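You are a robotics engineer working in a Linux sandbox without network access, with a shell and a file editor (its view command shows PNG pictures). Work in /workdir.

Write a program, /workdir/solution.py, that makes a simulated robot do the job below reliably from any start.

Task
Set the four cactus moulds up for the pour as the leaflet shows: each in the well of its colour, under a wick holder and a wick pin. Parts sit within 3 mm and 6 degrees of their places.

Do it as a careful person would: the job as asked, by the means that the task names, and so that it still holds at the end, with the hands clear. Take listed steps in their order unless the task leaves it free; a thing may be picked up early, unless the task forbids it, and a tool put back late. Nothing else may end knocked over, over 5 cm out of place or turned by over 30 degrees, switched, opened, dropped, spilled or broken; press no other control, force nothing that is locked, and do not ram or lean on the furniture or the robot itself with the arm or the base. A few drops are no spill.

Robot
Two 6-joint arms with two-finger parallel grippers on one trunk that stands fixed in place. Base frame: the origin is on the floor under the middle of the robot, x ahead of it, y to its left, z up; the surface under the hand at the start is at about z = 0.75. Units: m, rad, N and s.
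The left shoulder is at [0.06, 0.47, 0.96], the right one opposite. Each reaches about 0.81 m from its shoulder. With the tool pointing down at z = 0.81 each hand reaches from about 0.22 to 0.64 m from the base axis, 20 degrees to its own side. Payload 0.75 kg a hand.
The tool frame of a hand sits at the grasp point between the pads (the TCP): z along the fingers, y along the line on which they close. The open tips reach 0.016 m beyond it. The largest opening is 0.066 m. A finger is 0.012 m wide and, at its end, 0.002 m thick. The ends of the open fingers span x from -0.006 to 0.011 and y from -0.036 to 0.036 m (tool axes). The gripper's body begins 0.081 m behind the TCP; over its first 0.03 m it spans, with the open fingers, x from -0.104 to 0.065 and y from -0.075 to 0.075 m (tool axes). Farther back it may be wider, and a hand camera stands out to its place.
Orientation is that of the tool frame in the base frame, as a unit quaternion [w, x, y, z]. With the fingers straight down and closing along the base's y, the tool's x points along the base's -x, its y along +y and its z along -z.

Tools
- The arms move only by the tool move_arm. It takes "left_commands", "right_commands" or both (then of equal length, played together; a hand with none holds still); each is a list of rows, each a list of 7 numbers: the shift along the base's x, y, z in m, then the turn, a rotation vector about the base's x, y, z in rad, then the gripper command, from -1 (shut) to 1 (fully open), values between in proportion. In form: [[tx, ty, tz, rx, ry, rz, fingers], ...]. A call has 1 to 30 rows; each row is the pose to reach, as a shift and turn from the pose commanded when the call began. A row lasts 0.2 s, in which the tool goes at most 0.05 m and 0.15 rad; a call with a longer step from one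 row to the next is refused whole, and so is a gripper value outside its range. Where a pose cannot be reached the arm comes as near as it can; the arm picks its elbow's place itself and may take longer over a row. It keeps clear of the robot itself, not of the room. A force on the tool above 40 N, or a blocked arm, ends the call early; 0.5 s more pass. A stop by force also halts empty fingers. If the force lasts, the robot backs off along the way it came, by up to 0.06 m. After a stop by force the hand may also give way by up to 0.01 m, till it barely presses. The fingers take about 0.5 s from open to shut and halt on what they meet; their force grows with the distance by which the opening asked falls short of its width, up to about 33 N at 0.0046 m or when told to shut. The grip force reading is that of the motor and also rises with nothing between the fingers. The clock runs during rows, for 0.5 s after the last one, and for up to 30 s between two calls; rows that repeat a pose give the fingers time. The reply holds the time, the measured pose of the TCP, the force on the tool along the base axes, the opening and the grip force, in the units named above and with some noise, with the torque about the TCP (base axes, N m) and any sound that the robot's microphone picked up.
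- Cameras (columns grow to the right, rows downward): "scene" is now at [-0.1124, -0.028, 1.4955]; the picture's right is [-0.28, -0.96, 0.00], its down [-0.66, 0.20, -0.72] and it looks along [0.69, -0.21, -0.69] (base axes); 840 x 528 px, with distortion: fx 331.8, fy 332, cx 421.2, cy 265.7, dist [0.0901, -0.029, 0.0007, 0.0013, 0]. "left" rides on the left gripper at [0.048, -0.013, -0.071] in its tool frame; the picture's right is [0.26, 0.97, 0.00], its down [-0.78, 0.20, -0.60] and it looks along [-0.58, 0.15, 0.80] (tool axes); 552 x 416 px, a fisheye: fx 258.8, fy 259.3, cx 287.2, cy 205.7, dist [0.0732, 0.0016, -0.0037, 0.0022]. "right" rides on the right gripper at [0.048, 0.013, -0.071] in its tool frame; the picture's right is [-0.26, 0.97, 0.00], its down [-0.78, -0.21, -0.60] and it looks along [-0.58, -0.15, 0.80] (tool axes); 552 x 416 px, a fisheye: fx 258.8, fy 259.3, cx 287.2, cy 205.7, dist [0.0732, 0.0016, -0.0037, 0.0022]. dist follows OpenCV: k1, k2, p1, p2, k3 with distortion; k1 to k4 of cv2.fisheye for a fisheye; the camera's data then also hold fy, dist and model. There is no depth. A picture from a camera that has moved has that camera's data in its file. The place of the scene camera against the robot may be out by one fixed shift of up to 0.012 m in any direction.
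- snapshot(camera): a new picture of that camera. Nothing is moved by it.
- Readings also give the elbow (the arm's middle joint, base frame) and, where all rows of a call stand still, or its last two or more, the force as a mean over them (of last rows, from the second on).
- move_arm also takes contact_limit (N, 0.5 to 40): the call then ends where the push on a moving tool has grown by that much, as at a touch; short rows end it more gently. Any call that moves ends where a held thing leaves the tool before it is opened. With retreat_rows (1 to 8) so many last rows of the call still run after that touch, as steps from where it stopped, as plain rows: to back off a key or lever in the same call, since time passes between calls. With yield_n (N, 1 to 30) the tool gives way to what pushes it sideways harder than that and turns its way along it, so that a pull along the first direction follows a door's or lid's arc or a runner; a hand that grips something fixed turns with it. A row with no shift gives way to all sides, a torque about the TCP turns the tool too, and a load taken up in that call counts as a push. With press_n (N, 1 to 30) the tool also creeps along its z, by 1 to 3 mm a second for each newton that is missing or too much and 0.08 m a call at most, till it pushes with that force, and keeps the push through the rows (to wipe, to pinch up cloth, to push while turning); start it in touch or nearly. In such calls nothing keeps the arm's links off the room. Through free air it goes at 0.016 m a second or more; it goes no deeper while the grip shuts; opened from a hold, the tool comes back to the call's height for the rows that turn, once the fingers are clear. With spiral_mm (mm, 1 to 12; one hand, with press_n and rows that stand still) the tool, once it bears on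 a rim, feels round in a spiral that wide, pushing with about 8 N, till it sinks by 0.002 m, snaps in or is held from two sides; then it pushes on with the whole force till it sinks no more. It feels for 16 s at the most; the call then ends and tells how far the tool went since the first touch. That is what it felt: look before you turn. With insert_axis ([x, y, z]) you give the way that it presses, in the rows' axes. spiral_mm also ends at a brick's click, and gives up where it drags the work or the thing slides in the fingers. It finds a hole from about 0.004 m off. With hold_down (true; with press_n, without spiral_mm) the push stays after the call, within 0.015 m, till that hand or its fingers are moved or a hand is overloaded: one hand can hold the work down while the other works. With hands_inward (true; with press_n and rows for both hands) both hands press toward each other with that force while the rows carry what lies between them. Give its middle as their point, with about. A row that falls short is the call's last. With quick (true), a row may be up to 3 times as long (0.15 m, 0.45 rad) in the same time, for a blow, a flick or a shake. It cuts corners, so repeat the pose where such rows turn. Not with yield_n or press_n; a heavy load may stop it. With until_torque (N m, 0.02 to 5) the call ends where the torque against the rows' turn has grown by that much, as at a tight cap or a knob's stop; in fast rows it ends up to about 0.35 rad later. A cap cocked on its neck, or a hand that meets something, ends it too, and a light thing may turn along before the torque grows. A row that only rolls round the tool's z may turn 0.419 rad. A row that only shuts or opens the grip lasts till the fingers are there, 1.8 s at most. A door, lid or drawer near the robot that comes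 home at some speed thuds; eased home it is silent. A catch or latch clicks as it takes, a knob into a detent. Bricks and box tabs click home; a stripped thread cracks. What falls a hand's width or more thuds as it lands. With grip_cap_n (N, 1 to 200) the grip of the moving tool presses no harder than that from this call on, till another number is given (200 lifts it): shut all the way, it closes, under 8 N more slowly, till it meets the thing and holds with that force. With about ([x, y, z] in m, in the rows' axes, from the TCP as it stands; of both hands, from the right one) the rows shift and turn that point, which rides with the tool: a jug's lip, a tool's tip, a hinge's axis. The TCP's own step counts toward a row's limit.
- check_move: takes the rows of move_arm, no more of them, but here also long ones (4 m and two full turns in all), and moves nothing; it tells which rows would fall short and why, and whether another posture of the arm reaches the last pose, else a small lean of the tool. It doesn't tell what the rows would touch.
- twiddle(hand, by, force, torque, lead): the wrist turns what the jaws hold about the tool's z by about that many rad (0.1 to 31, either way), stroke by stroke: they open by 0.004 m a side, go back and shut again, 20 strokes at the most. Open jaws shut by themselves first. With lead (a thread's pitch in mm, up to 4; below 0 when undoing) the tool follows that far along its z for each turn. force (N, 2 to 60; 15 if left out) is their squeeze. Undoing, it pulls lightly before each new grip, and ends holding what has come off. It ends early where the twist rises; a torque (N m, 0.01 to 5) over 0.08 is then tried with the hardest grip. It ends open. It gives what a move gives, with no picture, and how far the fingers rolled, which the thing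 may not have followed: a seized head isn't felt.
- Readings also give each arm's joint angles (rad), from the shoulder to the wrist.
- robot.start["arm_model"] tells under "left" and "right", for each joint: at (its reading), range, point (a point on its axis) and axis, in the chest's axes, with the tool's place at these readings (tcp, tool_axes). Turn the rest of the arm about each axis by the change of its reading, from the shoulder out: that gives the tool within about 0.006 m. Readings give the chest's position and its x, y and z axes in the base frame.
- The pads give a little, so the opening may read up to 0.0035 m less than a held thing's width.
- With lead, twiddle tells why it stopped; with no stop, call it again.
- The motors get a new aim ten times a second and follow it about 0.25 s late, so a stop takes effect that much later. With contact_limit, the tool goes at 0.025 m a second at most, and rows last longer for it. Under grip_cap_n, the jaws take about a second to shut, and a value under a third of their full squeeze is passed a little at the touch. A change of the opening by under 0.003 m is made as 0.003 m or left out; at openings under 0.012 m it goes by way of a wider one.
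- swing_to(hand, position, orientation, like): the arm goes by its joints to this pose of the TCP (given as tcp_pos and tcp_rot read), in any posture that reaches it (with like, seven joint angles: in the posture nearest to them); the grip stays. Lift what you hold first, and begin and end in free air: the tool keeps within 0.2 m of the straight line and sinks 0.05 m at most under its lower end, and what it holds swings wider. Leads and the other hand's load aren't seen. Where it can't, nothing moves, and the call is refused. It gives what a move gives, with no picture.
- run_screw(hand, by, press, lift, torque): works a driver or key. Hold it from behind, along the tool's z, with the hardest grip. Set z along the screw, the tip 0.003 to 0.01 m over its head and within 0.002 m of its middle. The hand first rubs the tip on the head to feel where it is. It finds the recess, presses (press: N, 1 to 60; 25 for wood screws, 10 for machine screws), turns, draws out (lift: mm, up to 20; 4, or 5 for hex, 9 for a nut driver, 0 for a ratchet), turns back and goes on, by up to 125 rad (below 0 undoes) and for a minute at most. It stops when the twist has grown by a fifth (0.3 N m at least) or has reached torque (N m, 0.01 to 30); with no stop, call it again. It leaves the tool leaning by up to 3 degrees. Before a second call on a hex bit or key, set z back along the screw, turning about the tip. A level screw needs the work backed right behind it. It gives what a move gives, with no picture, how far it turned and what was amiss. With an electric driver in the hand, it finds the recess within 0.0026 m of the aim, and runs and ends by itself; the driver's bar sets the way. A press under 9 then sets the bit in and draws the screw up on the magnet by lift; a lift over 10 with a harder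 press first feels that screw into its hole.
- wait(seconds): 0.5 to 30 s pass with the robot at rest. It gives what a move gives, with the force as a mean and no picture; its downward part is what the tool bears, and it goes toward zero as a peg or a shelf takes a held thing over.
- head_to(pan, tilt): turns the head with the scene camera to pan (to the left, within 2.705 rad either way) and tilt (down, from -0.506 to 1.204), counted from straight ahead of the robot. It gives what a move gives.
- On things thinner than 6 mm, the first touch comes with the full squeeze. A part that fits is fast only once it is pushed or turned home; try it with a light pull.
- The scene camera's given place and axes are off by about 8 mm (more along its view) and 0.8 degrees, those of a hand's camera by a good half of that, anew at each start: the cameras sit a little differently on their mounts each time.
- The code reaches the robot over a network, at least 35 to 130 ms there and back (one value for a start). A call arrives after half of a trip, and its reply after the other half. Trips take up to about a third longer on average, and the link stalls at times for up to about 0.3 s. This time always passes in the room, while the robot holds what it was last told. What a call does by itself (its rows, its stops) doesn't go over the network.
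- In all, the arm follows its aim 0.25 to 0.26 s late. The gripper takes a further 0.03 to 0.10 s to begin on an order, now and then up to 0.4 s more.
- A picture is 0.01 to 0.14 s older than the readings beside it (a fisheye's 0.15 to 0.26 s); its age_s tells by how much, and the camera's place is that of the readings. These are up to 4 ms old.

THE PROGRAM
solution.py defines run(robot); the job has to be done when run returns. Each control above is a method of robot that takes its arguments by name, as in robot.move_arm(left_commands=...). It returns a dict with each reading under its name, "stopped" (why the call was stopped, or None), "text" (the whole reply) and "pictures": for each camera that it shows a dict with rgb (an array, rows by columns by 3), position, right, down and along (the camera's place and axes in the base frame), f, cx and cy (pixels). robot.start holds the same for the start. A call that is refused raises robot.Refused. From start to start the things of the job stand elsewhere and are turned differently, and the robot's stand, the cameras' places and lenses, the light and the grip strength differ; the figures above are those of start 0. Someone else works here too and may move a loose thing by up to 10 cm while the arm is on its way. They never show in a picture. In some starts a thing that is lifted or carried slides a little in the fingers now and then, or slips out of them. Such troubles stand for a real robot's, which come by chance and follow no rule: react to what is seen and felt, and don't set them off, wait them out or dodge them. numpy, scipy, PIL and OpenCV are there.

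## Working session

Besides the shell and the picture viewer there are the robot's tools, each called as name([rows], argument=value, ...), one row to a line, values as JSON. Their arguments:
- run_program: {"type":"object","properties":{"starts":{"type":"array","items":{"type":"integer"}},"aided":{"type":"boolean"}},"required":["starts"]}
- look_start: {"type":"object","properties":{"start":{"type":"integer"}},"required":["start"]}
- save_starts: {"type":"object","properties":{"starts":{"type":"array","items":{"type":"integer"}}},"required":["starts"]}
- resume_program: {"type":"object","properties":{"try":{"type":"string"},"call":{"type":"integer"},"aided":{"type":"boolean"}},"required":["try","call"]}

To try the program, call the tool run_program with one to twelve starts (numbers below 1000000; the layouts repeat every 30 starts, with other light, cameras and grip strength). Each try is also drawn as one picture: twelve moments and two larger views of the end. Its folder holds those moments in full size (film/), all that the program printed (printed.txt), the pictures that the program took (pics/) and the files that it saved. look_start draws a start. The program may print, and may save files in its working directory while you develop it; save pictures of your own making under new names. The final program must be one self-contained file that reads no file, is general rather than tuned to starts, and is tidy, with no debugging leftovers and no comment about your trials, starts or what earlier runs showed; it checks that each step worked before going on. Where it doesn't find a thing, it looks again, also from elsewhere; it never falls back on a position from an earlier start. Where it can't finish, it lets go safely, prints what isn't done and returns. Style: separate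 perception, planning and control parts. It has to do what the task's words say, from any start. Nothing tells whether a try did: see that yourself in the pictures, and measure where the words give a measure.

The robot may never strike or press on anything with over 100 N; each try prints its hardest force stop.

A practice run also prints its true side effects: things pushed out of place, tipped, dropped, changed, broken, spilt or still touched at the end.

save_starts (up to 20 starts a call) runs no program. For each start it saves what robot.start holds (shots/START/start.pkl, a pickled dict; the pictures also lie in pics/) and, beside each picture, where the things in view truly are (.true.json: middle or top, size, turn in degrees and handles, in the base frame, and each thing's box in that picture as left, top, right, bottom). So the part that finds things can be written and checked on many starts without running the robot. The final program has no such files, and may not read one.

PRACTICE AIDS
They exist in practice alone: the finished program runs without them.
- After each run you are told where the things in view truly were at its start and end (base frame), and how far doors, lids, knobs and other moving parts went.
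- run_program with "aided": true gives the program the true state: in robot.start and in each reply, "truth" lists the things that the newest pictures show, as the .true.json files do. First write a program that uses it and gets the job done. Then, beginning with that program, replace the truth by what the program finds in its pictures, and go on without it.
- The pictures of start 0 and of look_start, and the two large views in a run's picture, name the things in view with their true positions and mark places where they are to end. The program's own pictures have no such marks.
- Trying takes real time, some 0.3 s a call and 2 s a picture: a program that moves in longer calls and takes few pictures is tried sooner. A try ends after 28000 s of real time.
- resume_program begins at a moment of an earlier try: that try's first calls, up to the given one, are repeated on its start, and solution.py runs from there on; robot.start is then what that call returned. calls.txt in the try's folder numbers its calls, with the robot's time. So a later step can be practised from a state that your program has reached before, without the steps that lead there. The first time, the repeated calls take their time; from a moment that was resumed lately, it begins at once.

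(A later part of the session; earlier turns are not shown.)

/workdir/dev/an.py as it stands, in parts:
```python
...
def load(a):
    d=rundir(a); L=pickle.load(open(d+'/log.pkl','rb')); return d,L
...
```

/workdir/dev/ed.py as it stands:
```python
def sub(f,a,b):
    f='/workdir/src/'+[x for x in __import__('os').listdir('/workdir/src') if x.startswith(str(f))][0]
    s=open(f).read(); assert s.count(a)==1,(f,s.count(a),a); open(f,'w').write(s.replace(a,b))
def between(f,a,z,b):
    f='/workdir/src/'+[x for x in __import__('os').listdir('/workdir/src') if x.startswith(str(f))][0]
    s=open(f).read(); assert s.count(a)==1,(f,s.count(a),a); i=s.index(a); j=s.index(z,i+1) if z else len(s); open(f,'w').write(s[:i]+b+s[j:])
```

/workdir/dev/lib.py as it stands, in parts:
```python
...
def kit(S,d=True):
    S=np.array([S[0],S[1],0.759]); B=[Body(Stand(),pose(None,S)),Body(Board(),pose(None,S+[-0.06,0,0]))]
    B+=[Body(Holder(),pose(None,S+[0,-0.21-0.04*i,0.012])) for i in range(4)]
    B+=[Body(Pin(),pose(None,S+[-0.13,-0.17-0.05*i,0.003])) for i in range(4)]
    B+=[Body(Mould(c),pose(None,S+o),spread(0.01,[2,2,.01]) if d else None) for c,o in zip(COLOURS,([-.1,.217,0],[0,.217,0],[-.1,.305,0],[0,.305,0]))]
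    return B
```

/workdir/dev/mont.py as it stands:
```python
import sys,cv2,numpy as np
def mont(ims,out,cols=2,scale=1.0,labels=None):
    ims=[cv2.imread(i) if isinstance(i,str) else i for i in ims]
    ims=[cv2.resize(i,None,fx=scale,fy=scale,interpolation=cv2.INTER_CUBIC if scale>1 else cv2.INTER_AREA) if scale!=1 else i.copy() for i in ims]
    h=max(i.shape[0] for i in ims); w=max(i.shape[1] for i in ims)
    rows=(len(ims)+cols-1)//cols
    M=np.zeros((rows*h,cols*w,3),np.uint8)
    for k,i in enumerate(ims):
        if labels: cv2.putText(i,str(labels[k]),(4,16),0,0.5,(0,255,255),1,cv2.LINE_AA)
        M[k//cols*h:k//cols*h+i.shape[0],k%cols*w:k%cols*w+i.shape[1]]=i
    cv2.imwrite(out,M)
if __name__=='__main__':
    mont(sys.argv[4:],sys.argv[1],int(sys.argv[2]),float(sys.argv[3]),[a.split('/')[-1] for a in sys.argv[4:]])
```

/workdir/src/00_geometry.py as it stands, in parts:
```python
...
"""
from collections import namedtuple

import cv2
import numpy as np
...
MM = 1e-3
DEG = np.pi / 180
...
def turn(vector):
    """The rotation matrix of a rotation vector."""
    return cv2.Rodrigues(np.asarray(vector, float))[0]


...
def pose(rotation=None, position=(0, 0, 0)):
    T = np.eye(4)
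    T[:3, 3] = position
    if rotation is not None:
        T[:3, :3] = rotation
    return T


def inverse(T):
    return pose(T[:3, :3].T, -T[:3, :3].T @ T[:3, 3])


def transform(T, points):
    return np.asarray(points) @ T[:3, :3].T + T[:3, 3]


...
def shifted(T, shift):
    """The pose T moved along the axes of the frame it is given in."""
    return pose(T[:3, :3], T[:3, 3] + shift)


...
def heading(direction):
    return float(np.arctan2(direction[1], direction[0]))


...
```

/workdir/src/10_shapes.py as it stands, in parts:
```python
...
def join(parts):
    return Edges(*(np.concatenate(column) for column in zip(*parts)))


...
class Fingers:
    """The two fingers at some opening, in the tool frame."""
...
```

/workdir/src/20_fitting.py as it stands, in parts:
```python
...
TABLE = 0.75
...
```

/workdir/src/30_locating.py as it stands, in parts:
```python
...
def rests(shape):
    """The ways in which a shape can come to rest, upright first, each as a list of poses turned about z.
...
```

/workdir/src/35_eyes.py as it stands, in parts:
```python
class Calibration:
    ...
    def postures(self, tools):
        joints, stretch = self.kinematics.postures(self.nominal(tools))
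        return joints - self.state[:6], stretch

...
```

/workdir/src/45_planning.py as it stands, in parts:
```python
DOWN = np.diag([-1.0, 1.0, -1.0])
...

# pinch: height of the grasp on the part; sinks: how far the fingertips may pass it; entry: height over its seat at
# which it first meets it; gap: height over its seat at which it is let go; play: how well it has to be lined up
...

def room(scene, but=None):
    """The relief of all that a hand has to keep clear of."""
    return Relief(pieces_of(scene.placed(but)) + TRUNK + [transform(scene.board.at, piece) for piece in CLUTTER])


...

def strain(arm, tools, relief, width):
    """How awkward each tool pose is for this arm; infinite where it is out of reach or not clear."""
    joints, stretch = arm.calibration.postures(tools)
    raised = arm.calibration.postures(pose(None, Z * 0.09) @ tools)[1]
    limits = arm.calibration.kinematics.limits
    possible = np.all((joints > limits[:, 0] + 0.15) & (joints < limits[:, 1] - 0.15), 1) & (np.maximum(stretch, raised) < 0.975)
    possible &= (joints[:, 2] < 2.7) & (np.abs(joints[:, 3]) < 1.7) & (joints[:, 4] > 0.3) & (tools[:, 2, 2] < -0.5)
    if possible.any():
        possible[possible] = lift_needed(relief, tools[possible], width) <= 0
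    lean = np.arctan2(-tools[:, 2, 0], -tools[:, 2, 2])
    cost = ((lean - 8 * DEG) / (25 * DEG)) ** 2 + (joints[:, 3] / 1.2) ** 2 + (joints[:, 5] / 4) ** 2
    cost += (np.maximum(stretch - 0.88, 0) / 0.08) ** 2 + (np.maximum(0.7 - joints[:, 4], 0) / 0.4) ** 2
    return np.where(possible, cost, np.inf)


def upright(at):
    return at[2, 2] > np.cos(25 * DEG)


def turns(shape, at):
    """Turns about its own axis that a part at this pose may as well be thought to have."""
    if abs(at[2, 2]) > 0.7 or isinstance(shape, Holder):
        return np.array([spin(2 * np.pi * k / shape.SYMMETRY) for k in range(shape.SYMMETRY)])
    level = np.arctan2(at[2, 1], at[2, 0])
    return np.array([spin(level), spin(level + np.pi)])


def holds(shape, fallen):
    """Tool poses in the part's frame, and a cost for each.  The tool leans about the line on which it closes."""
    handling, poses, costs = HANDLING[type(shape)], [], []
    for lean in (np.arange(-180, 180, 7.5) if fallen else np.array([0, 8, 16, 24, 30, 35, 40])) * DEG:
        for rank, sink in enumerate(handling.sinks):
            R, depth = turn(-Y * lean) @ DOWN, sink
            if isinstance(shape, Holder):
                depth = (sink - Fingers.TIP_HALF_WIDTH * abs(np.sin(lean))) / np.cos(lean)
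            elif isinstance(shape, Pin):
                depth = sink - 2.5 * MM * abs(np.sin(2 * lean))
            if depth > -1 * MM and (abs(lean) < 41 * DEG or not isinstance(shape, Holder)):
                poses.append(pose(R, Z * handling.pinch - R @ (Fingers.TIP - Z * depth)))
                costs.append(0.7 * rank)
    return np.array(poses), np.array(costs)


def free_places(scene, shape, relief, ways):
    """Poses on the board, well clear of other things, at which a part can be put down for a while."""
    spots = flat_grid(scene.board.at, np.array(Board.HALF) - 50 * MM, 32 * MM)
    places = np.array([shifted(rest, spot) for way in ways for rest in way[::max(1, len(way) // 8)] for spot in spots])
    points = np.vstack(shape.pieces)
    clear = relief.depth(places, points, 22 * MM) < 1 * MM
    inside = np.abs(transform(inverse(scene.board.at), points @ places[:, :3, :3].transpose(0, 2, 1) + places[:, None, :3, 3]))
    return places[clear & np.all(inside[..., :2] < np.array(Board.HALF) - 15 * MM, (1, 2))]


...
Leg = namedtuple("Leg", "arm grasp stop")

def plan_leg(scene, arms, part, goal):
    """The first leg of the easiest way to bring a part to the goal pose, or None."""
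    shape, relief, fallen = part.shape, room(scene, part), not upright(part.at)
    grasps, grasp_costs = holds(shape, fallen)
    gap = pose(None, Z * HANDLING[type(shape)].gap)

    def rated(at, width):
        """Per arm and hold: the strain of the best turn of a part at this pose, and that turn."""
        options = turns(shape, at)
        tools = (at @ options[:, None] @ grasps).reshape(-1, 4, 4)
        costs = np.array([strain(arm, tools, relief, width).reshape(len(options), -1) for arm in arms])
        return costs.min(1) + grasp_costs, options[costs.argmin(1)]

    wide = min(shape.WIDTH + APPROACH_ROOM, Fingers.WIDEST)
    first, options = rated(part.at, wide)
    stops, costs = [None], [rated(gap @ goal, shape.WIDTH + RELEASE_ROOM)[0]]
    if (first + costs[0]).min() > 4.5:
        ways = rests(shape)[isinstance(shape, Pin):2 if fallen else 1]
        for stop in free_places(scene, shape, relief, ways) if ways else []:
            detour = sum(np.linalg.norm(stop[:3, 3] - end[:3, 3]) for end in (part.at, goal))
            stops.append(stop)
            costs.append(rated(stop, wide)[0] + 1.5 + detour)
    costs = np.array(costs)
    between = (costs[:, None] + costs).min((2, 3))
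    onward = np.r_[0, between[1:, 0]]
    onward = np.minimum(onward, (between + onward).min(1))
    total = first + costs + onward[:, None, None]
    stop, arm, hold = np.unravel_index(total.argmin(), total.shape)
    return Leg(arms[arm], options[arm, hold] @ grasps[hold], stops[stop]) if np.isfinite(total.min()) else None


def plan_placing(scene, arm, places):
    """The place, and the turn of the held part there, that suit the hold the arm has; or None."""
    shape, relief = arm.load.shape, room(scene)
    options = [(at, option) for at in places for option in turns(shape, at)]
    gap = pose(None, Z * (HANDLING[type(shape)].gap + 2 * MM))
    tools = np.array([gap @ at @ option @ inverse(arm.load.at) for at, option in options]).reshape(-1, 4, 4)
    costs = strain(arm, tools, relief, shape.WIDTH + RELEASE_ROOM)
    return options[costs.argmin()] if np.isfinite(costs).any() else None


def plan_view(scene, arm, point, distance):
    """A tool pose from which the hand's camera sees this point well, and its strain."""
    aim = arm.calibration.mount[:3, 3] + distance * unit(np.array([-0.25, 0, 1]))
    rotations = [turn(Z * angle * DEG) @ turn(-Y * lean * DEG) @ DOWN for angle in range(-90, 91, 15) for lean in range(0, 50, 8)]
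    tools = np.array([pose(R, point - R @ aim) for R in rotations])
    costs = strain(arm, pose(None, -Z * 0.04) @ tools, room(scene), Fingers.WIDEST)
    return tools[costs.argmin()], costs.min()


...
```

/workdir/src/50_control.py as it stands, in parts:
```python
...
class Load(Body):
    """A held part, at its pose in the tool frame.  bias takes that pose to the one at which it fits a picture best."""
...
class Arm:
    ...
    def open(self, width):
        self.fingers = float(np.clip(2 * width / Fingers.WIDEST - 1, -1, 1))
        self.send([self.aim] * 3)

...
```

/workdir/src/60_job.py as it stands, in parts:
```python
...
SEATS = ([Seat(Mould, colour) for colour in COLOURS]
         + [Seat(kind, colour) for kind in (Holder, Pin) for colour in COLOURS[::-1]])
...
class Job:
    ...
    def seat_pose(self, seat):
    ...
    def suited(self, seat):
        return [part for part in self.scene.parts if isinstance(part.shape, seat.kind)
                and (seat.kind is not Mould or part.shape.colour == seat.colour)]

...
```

View /workdir/v/a.png

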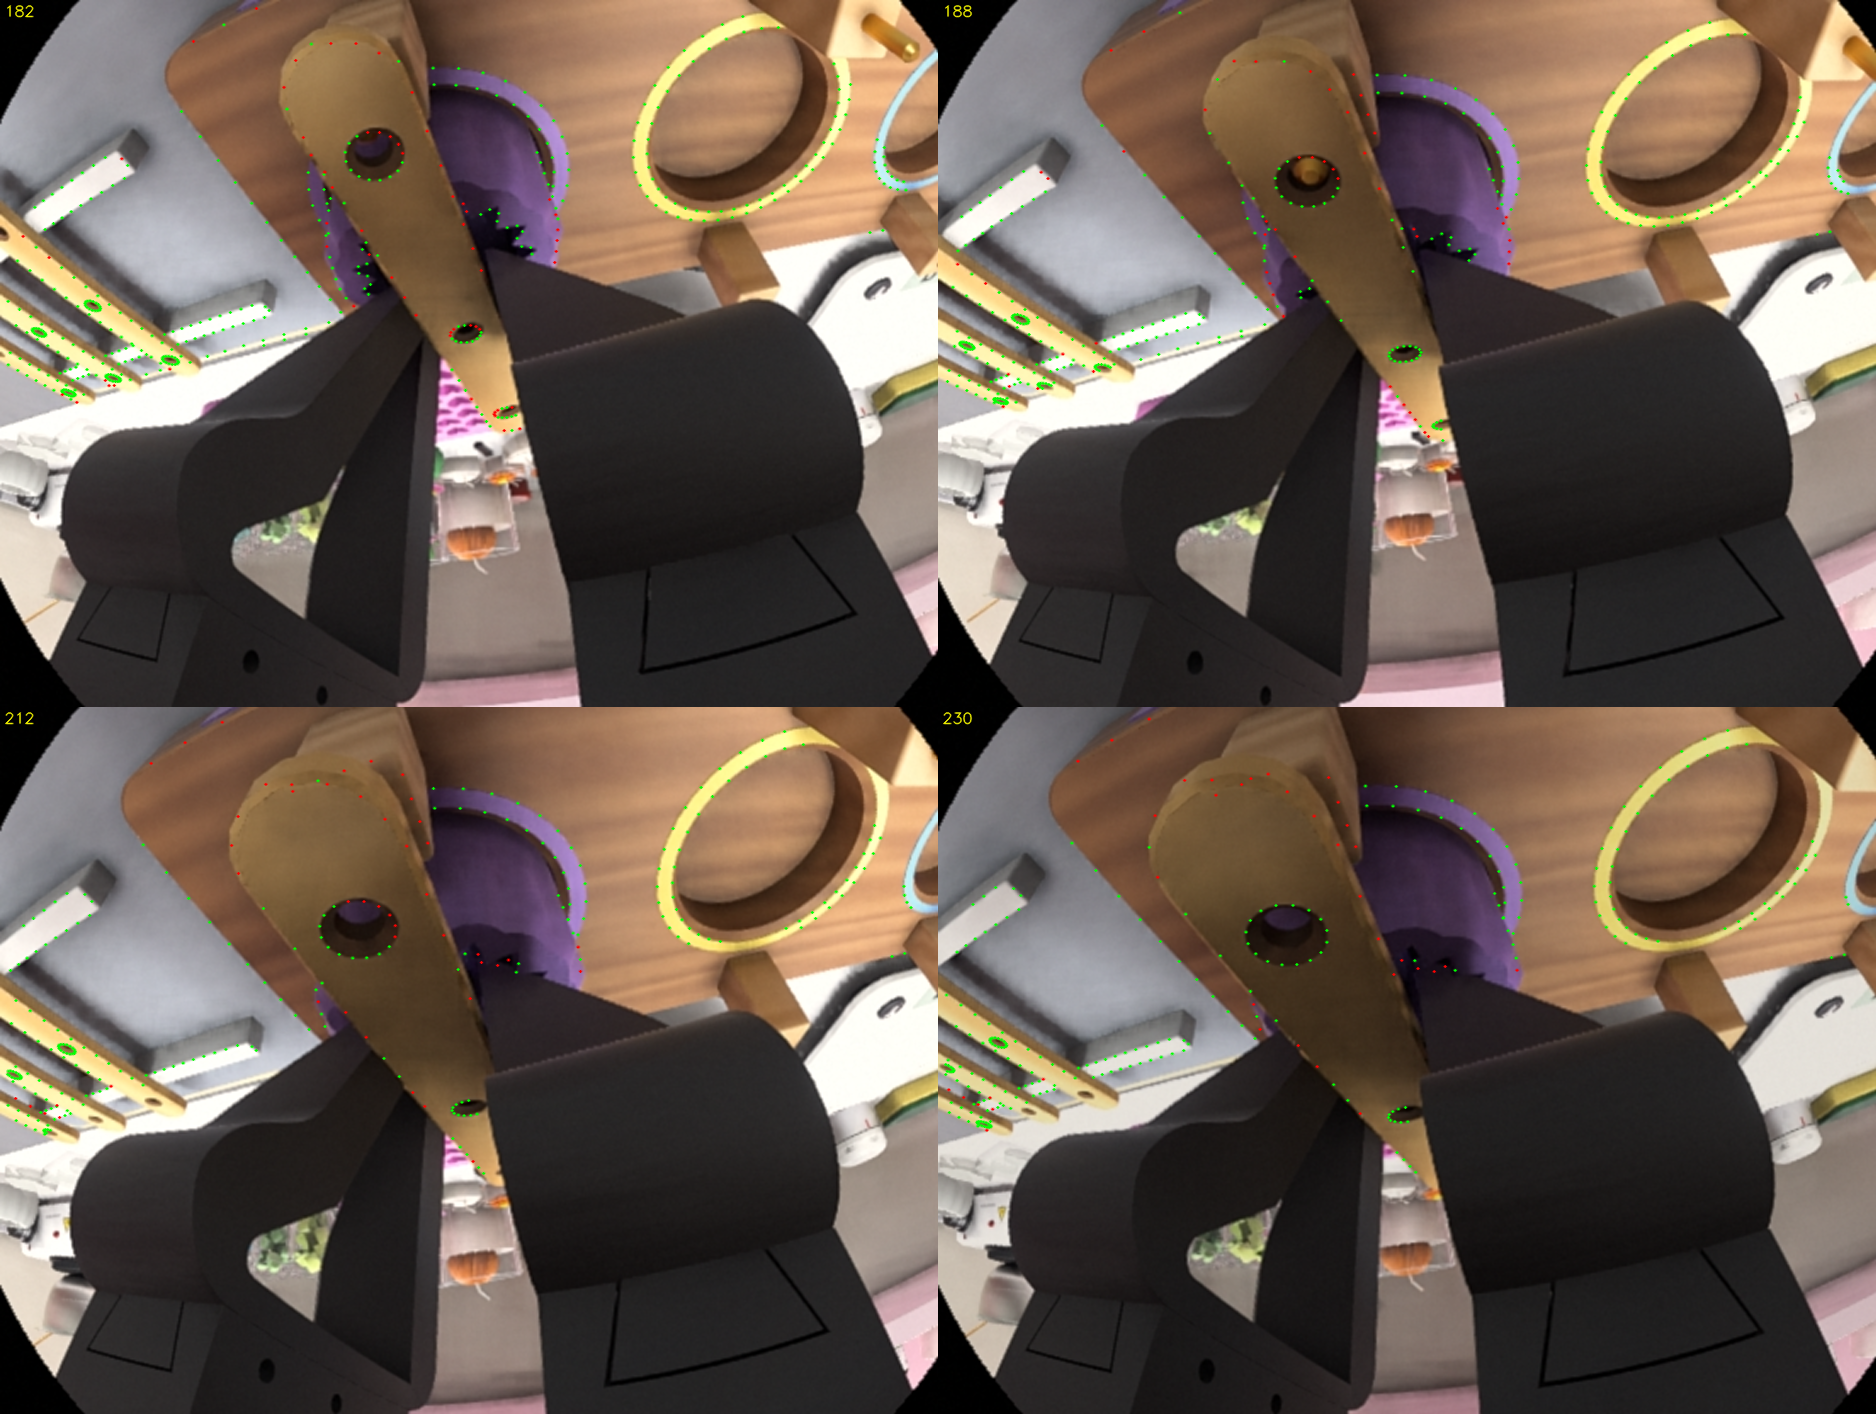

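```bash
cd /workdir; cat dev/t3.py; ls shots | head -50 | tr '\n' ' '; python3 - <<'EOF'
import pickle,numpy as np
s=pickle.load(open('/workdir/shots/0/start.pkl','rb'))
np.set_printoptions(precision=3,suppress=True)
m=s['arm_model']['right']
for k in m: print(k,np.array(m[k]))
EOF
```

```text
exec(open('/workdir/dev/lib.py').read())
class R: pass
for s in (0,1,2,3,4,6,10,17,22,27,28):
    r=R(); r.start=pickle.load(open(f'shots/{s}/start.pkl','rb'))
    T=json.load(open(f'shots/{s}/pics/000_scene.true.json')); T=T if isinstance(T,list) else T['things']
    S=[t['centre'] for t in T if t['name']=='mould stand'][0]
    j=Job(r); sc=j.scene; B=kit(S)
    sc.stand.at,sc.board.at=B[0].at,B[1].at
    for p,b in zip(sc.holders+sc.pins+list(sc.moulds.values()),B[2:]): p.at=b.at
    out=[]; t=time.time()
    for seat in SEATS:
        while j.occupant(seat) is None:
            goal=j.seat_pose(seat); taken=[j.occupant(o) for o in SEATS]
            part=min([p for p in j.suited(seat) if p not in taken],key=lambda part: np.linalg.norm((part.at - goal)[:3, 3]))
            leg=plan_leg(sc,j.arms,part,goal)
            if leg is None: out.append('NONE'); part.at=goal; break
            tool=part.at@leg.grasp; leg.arm.load=Load(part,inverse(leg.grasp),None); part.at=None
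            at,opt=plan_placing(sc,leg.arm,[goal if leg.stop is None else leg.stop]); t2=at@opt@leg.grasp
            part.at=at; leg.arm.load=None
            out.append('%s%s%d/%d>%d%s'%(seat.kind.__name__[0]+seat.colour[:2],leg.arm.side[0].upper(),round(np.arccos(-tool[2,2])/DEG),heading(-tool[:3,0])/DEG,heading(-t2[:3,0])/DEG,'' if leg.stop is None else '@%d,%d'%tuple((at[:2,3]-S[:2])*1e3)))
    print(s,S[:2],' '.join(out),'t %.1f'%(time.time()-t))
0 1 10 11 12 13 14 15 16 17 18 19 2 20 21 22 23 24 25 26 27 28 29 3 4 5 6 7 8 9 at [1.102 0.604 0.    0.701 0.    1.854 1.098]
range [[-3.054  3.054]
 [-1.815  1.222]
 [ 0.     0.   ]
 [ 0.035  3.107]
 [-3.054  3.054]
 [-1.833  2.199]
 [-3.054  3.054]]
point [[ 0.06  -0.47  -0.048]
 [ 0.06  -0.47   0.   ]
 [ 0.06  -0.47   0.   ]
 [ 0.159 -0.274  0.213]
 [ 0.246 -0.102  0.266]
 [ 0.29  -0.016  0.292]
 [ 0.289 -0.018  0.187]]
axis [[ 0.     0.     1.   ]
 [-0.892  0.452  0.   ]
 [ 0.     0.     0.   ]
 [-0.892  0.452  0.   ]
 [ 0.436  0.861  0.262]
 [-0.892  0.452  0.   ]
 [-0.009 -0.016 -1.   ]]
slides [False False False False False False False]
tcp [ 0.288 -0.019  0.092]
tool_axes [[-1.    -0.003  0.008]
 [-0.003  1.    -0.016]
 [-0.008 -0.016 -1.   ]]
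```

```bash
cd /workdir; cat > /tmp/e.py <<'EOF'
exec(open('/workdir/dev/ed.py').read())
between(45,'# pinch: height of','def room(','''# pinch: height of the grasp on the part; along: how far from its middle the grasp may be; sinks: how far the fingertips
# may pass it; grip: force in newtons; entry: height over its seat at which it first meets it; gap: height over its seat
# at which it is let go; play: how well it has to be lined up
Handling = namedtuple("Handling", "pinch along sinks grip entry gap play")
HANDLING = {Mould: Handling(30 * MM, (0,), (9 * MM,), 12, 14.4 * MM, 0.7 * MM, 1.2 * MM),
            Holder: Handling(2.5 * MM, (0, 12 * MM), (5.3 * MM, 1.8 * MM), 20, 11 * MM, 2 * MM, 0.9 * MM),
            Pin: Handling(52 * MM, (0,), (5.5 * MM,), 15, 44 * MM, 2 * MM, 1.2 * MM)}
APPROACH_ROOM, RELEASE_ROOM = 15 * MM, 7 * MM       # how much wider than the part the fingers open
CARRY_HEIGHT = TABLE + 0.1                          # of a part's foot, at the most
TURN_COST = 1.5                                     # of putting a part down turned about its axis


''')
between(45,'def strain(','    limits = arm','''def strain(arm, tools, relief, width, rise):
    """How awkward each tool pose is for this arm; infinite where it is not clear, or out of reach even when risen."""
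    joints, stretch = arm.calibration.postures(tools)
    risen = arm.calibration.postures(pose(None, Z * rise) @ tools)[1]
''')
sub(45,'''    possible = np.all((joints > limits[:, 0] + 0.15) & (joints < limits[:, 1] - 0.15), 1) & (np.maximum(stretch, raised) < 0.975)
''','''    possible = np.all((joints > limits[:, 0] + 0.15) & (joints < limits[:, 1] - 0.15), 1) & (np.maximum(stretch, risen) < 0.982)
''')
between(45,'def holds(','def free_places','''def holds(shape, fallen):
    """Tool poses in the part's frame, and a cost for each.  The tool leans about the line on which it closes."""
    handling, poses, costs = HANDLING[type(shape)], [], []
    leans = np.arange(-180, 180, 7.5) if fallen else np.array([0, 8, 16, 22, 27, 31, 35, 40])
    for lean, along, sink in product(leans * DEG, handling.along, handling.sinks):
        R, depth = turn(-Y * lean) @ DOWN, sink
        if isinstance(shape, Holder):
            depth = (sink - Fingers.TIP_HALF_WIDTH * abs(np.sin(lean))) / np.cos(lean)
        elif isinstance(shape, Pin):
            depth = sink - 2.5 * MM * abs(np.sin(2 * lean))
        if depth > -1 * MM and (abs(lean) < 41 * DEG or not isinstance(shape, Holder)):
            poses.append(pose(R, Z * handling.pinch - X * along - R @ (Fingers.TIP - Z * depth)))
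            costs.append(0.7 * handling.sinks.index(sink) + 0.7 * handling.along.index(along))
    return np.array(poses), np.array(costs)


''')
between(45,'def plan_leg(','def plan_view','''def plan_leg(scene, arms, part, goal):
    """The first leg of the easiest way to bring a part to the goal pose, or None."""
    shape, relief, fallen = part.shape, room(scene, part), not upright(part.at)
    grasps, grasp_costs = holds(shape, fallen)
    wide, narrow = min(shape.WIDTH + APPROACH_ROOM, Fingers.WIDEST), shape.WIDTH + RELEASE_ROOM

    def rated(at, width):
        """The strain of each arm, turn and hold for a part at this pose."""
        options = turns(shape, at)
        tools = (at @ options[:, None] @ grasps).reshape(-1, 4, 4)
        costs = [strain(arm, tools, relief, width, CARRY_HEIGHT - at[2, 3]) for arm in arms]
        return np.reshape(costs, (len(arms), len(options), -1)) + grasp_costs

    first = rated(part.at, wide)
    stops, setting = [None], [rated(shifted(goal, Z * HANDLING[type(shape)].gap), narrow)]
    taking, detours = [np.full_like(setting[0], np.inf)], [0]
    if (first.min(1) + setting[0].min(1)).min() > 6:
        ways = rests(shape)[isinstance(shape, Pin):2 if fallen else 1]
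        for stop in free_places(scene, shape, relief, ways) if ways else []:
            stops.append(stop)
            taking.append(rated(stop, wide))
            setting.append(rated(shifted(stop, Z * 4 * MM), wide) if isinstance(shape, Holder) else taking[-1])
            detours.append(3 + sum(np.linalg.norm(stop[:3, 3] - end[:3, 3]) for end in (part.at, goal)))
    take, put = (np.array([costs.min(1) for costs in table]) for table in (taking, setting))
    between = np.array([(costs + put).min((1, 2)) for costs in take]) + detours
    onward = np.r_[0, between[1:, 0]]
    onward = np.minimum(onward, (between + onward).min(1))
    total = (first.min(1) + put).min((1, 2)) + detours + onward
    if not np.isfinite(total.min()):
        return None
    last = setting[total.argmin()]
    turned = last.min(1, keepdims=True) + TURN_COST
    costs = first + (np.minimum(last, turned) if last.shape == first.shape else turned)
    arm, option, hold = np.unravel_index(costs.argmin(), costs.shape)
    return Leg(arms[arm], turns(shape, part.at)[option] @ grasps[hold], stops[total.argmin()])


def plan_placing(scene, arm, places, highest):
    """The place, the turn of the held part there and the gap to let it go at that suit the hold the arm has; or None."""
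    shape, relief = arm.load.shape, room(scene)
    options = [(at, option, gap) for at in places for option in turns(shape, at)
               for gap in np.arange(HANDLING[type(shape)].gap, highest, 1.5 * MM)]
    if not options:
        return None
    tools = np.array([shifted(at @ option, Z * (gap + 1 * MM)) for at, option, gap in options]) @ inverse(arm.load.at)
    costs = strain(arm, tools, relief, shape.WIDTH + RELEASE_ROOM, CARRY_HEIGHT - places[0][2, 3])
    costs += [TURN_COST * (option[0, 0] < 0.999) + gap / MM for _, option, gap in options]
    return options[costs.argmin()] if np.isfinite(costs).any() else None


''')
sub(45,'room(scene), Fingers.WIDEST)','room(scene), Fingers.WIDEST, 0.09)')
sub('00','from collections import namedtuple\n','from collections import namedtuple\nfrom itertools import product\n')
EOF
python3 /tmp/e.py; cat > dev/t3.py <<'EOF'
exec(open('/workdir/dev/lib.py').read())
class R: pass
for s in list(map(int,sys.argv[1:])) or (0,1,2,3,4,6,10,17,22,27,28):
    r=R(); r.start=pickle.load(open(f'shots/{s}/start.pkl','rb'))
    T=json.load(open(f'shots/{s}/pics/000_scene.true.json')); T=T if isinstance(T,list) else T['things']
    S=[t['centre'] for t in T if t['name']=='mould stand'][0]
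    j=Job(r); sc=j.scene; B=kit(S)
    sc.stand.at,sc.board.at=B[0].at,B[1].at
    for p,b in zip(sc.holders+sc.pins+list(sc.moulds.values()),B[2:]): p.at=b.at
    out=[]; t=time.time(); seated=[]
    for seat in SEATS:
        for _ in range(4):
            goal=j.seat_pose(seat)
            part=min([p for p in j.suited(seat) if p not in seated],key=lambda part: np.linalg.norm((part.at - goal)[:3, 3]))
            leg=plan_leg(sc,j.arms,part,goal)
            if leg is None: out.append('NONE'); part.at=goal; seated.append(part); break
            tool=part.at@leg.grasp; leg.arm.load=Load(part,inverse(leg.grasp),0.047); part.at=None
            at,opt,gap=plan_placing(sc,leg.arm,[goal if leg.stop is None else leg.stop],0.008); t2=at@opt@leg.grasp
            part.at=at@opt; leg.arm.load=None
            st=leg.arm.calibration.postures(np.array([tool,t2]))[1]
            out.append('%s%s%d/%d>%d~%d%s%s%s'%(seat.kind.__name__[0]+seat.colour[:2],leg.arm.side[0].upper(),round(np.arccos(-tool[2,2])/DEG),heading(-tool[:3,0])/DEG,heading(-t2[:3,0])/DEG,100*st.max(),'T' if opt[0,0]<.999 else '','o' if seat.kind is Holder and abs(transform(leg.grasp,Fingers.TIP)[0])>.008 else '','' if leg.stop is None else '@%d,%d'%tuple((at[:2,3]-S[:2])*1e3)))
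            if leg.stop is None: seated.append(part); break
    print(s,S[:2],' '.join(out),'t %.1f'%(time.time()-t))
EOF
python3 dev/t3.py
```

```text
0 [0.415, -0.07] MpuR27/67>-45~95T MyeL8/-45>-45~83@-107,73 MyeR8/45>45~84 MblL16/-45>-45~92 MpiL8/-45>-45~86 HpiR27/0>0~96 HblR8/0>0~91 HyeR0/0>0~84 HpuR0/0>0~75 PpiR16/59>59~95 PblR8/59>59~89 PyeR0/45>45~84 PpuR0/29>29~75 t 0.4
1 [0.465, -0.07] MpuR35/67>-22~94T MyeL8/-45>-45~87@-107,73 MyeR8/45>45~88 MblL22/67>-45~93T MpiL8/-45>-45~92 HpiR8/0>100~84@-107,41 HpiL16/-80>0~90T HblR16/0>0~93 HyeR8/0>0~86 HpuR8/0>0~78 PpiR27/75>75~95 PblR16/59>59~90 PyeR8/45>45~85 PpuR8/45>45~77 t 1.2
2 [0.415, -0.02] MpuL8/-67>-67~80@-107,41 MpuR8/45>45~86 MyeL22/-45>-45~93 MblL8/-45>-45~90 MpiL8/-45>-45~80 HpiR8/0>80~82@-107,9 HpiL8/-100>180~88 HblR16/0>0~95 HyeR8/0>0~87 HpuR8/0>0~77 PpiR27/-75>59~95T PblR16/75>75~91 PyeR8/59>59~85 PpuR0/29>29~81 t 1.2
3 [0.415, -0.12] MpuR16/45>45~94 MyeR27/67>-45~95T MblL22/-157>-45~96T MpiL8/-45>-45~93 HpiR8/0>0~95 HblR0/0>0~87 HyeR0/0>0~78 HpuR0/0>0~70 PpiR8/59>59~93 PblR8/75>75~83 PyeR0/29>29~79 PpuR0/14>14~71 t 0.2
4 [0.515, -0.22] MpuR16/45>45~88 MyeR22/45>45~95 MblR27/44>44~94 MpiL16/-45>-45~89@-107,233 MpiR16/45>45~89 HpiR8/0>0~93 HblR8/0>0~85 HyeR8/0>0~79 HpuR8/0>0~74 PpiR8/45>45~93 PblR8/29>29~85 PyeR8/14>14~79 PpuR8/14>14~74 t 0.3
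6 [0.515, -0.12] MpuR27/44>44~95 MyeL16/-45>-45~88@-140,105 MyeR8/45>45~87 MblL8/-45>-45~86@-140,137 MblR16/45>45~90 MpiL22/-45>-45~95 HpiR8/0>119~85@-107,41 HpiL27/-60>0~96To HblR16/0>0~92 HyeR8/0>0~87 HpuR8/0>0~80 PpiR22/45>45~95 PblR16/59>59~90 PyeR8/29>29~87 PpuR8/29>29~80 t 1.3
10 [0.465, -0.12] MpuR22/45>45~94 MyeL8/-45>-45~89@-107,105 MyeR8/45>45~85 MblL40/180>-22~94T MpiL16/-45>-45~93 HpiR16/0>0~97 HblR8/0>0~90 HyeR8/0>0~81 HpuR8/0>0~73 PpiR16/59>59~93 PblR8/45>45~89 PyeR8/45>45~80 PpuR8/45>45~73 t 0.3
17 [0.465, -0.22] MpuR8/45>45~88 MyeR16/45>45~93 MblR16/45>45~96 MpiR35/44>-22~94T HpiR8/0>0~87 HblR8/0>0~79 HyeR8/0>0~72 HpuR8/0>0~66 PpiR8/45>45~86 PblR8/45>45~78 PyeR8/29>29~71 PpuR8/29>29~66 t 0.2
22 [0.465, -0.02] MpuL8/-45>-45~81@-140,41 MpuR8/45>45~88 MyeL27/-45>-45~95 MblL8/-45>-45~95 MpiL8/-22>-22~86 HpiR8/0>100~87@-107,9 HpiL8/-80>180~94 HblR27/0>0~96 HyeR8/0>0~92 HpuR8/0>0~83 PpiL40/-75>-75~96 PblR22/75>75~94 PyeR8/45>45~91 PpuR8/45>45~82 t 1.2
27 [0.465, -0.17] MpuR16/45>45~90 MyeR22/45>45~96 MblR31/67>-22~94T MpiL27/-45>-45~93 HpiR8/0>0~93 HblR8/0>0~84 HyeR8/0>0~76 HpuR8/0>0~69 PpiR8/45>45~92 PblR8/45>45~83 PyeR8/45>45~76 PpuR8/29>29~69 t 0.2
28 [0.415, -0.17] MpuR8/45>45~91 MyeR16/45>45~94 MblR22/67>0~96T MpiL16/-45>-45~95 HpiR8/0>0~88 HblR0/0>0~82 HyeR0/0>0~73 HpuR0/0>0~66 PpiR8/75>75~87 PblR0/29>29~82 PyeR0/14>14~74 PpuR0/14>14~67 t 0.2
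```

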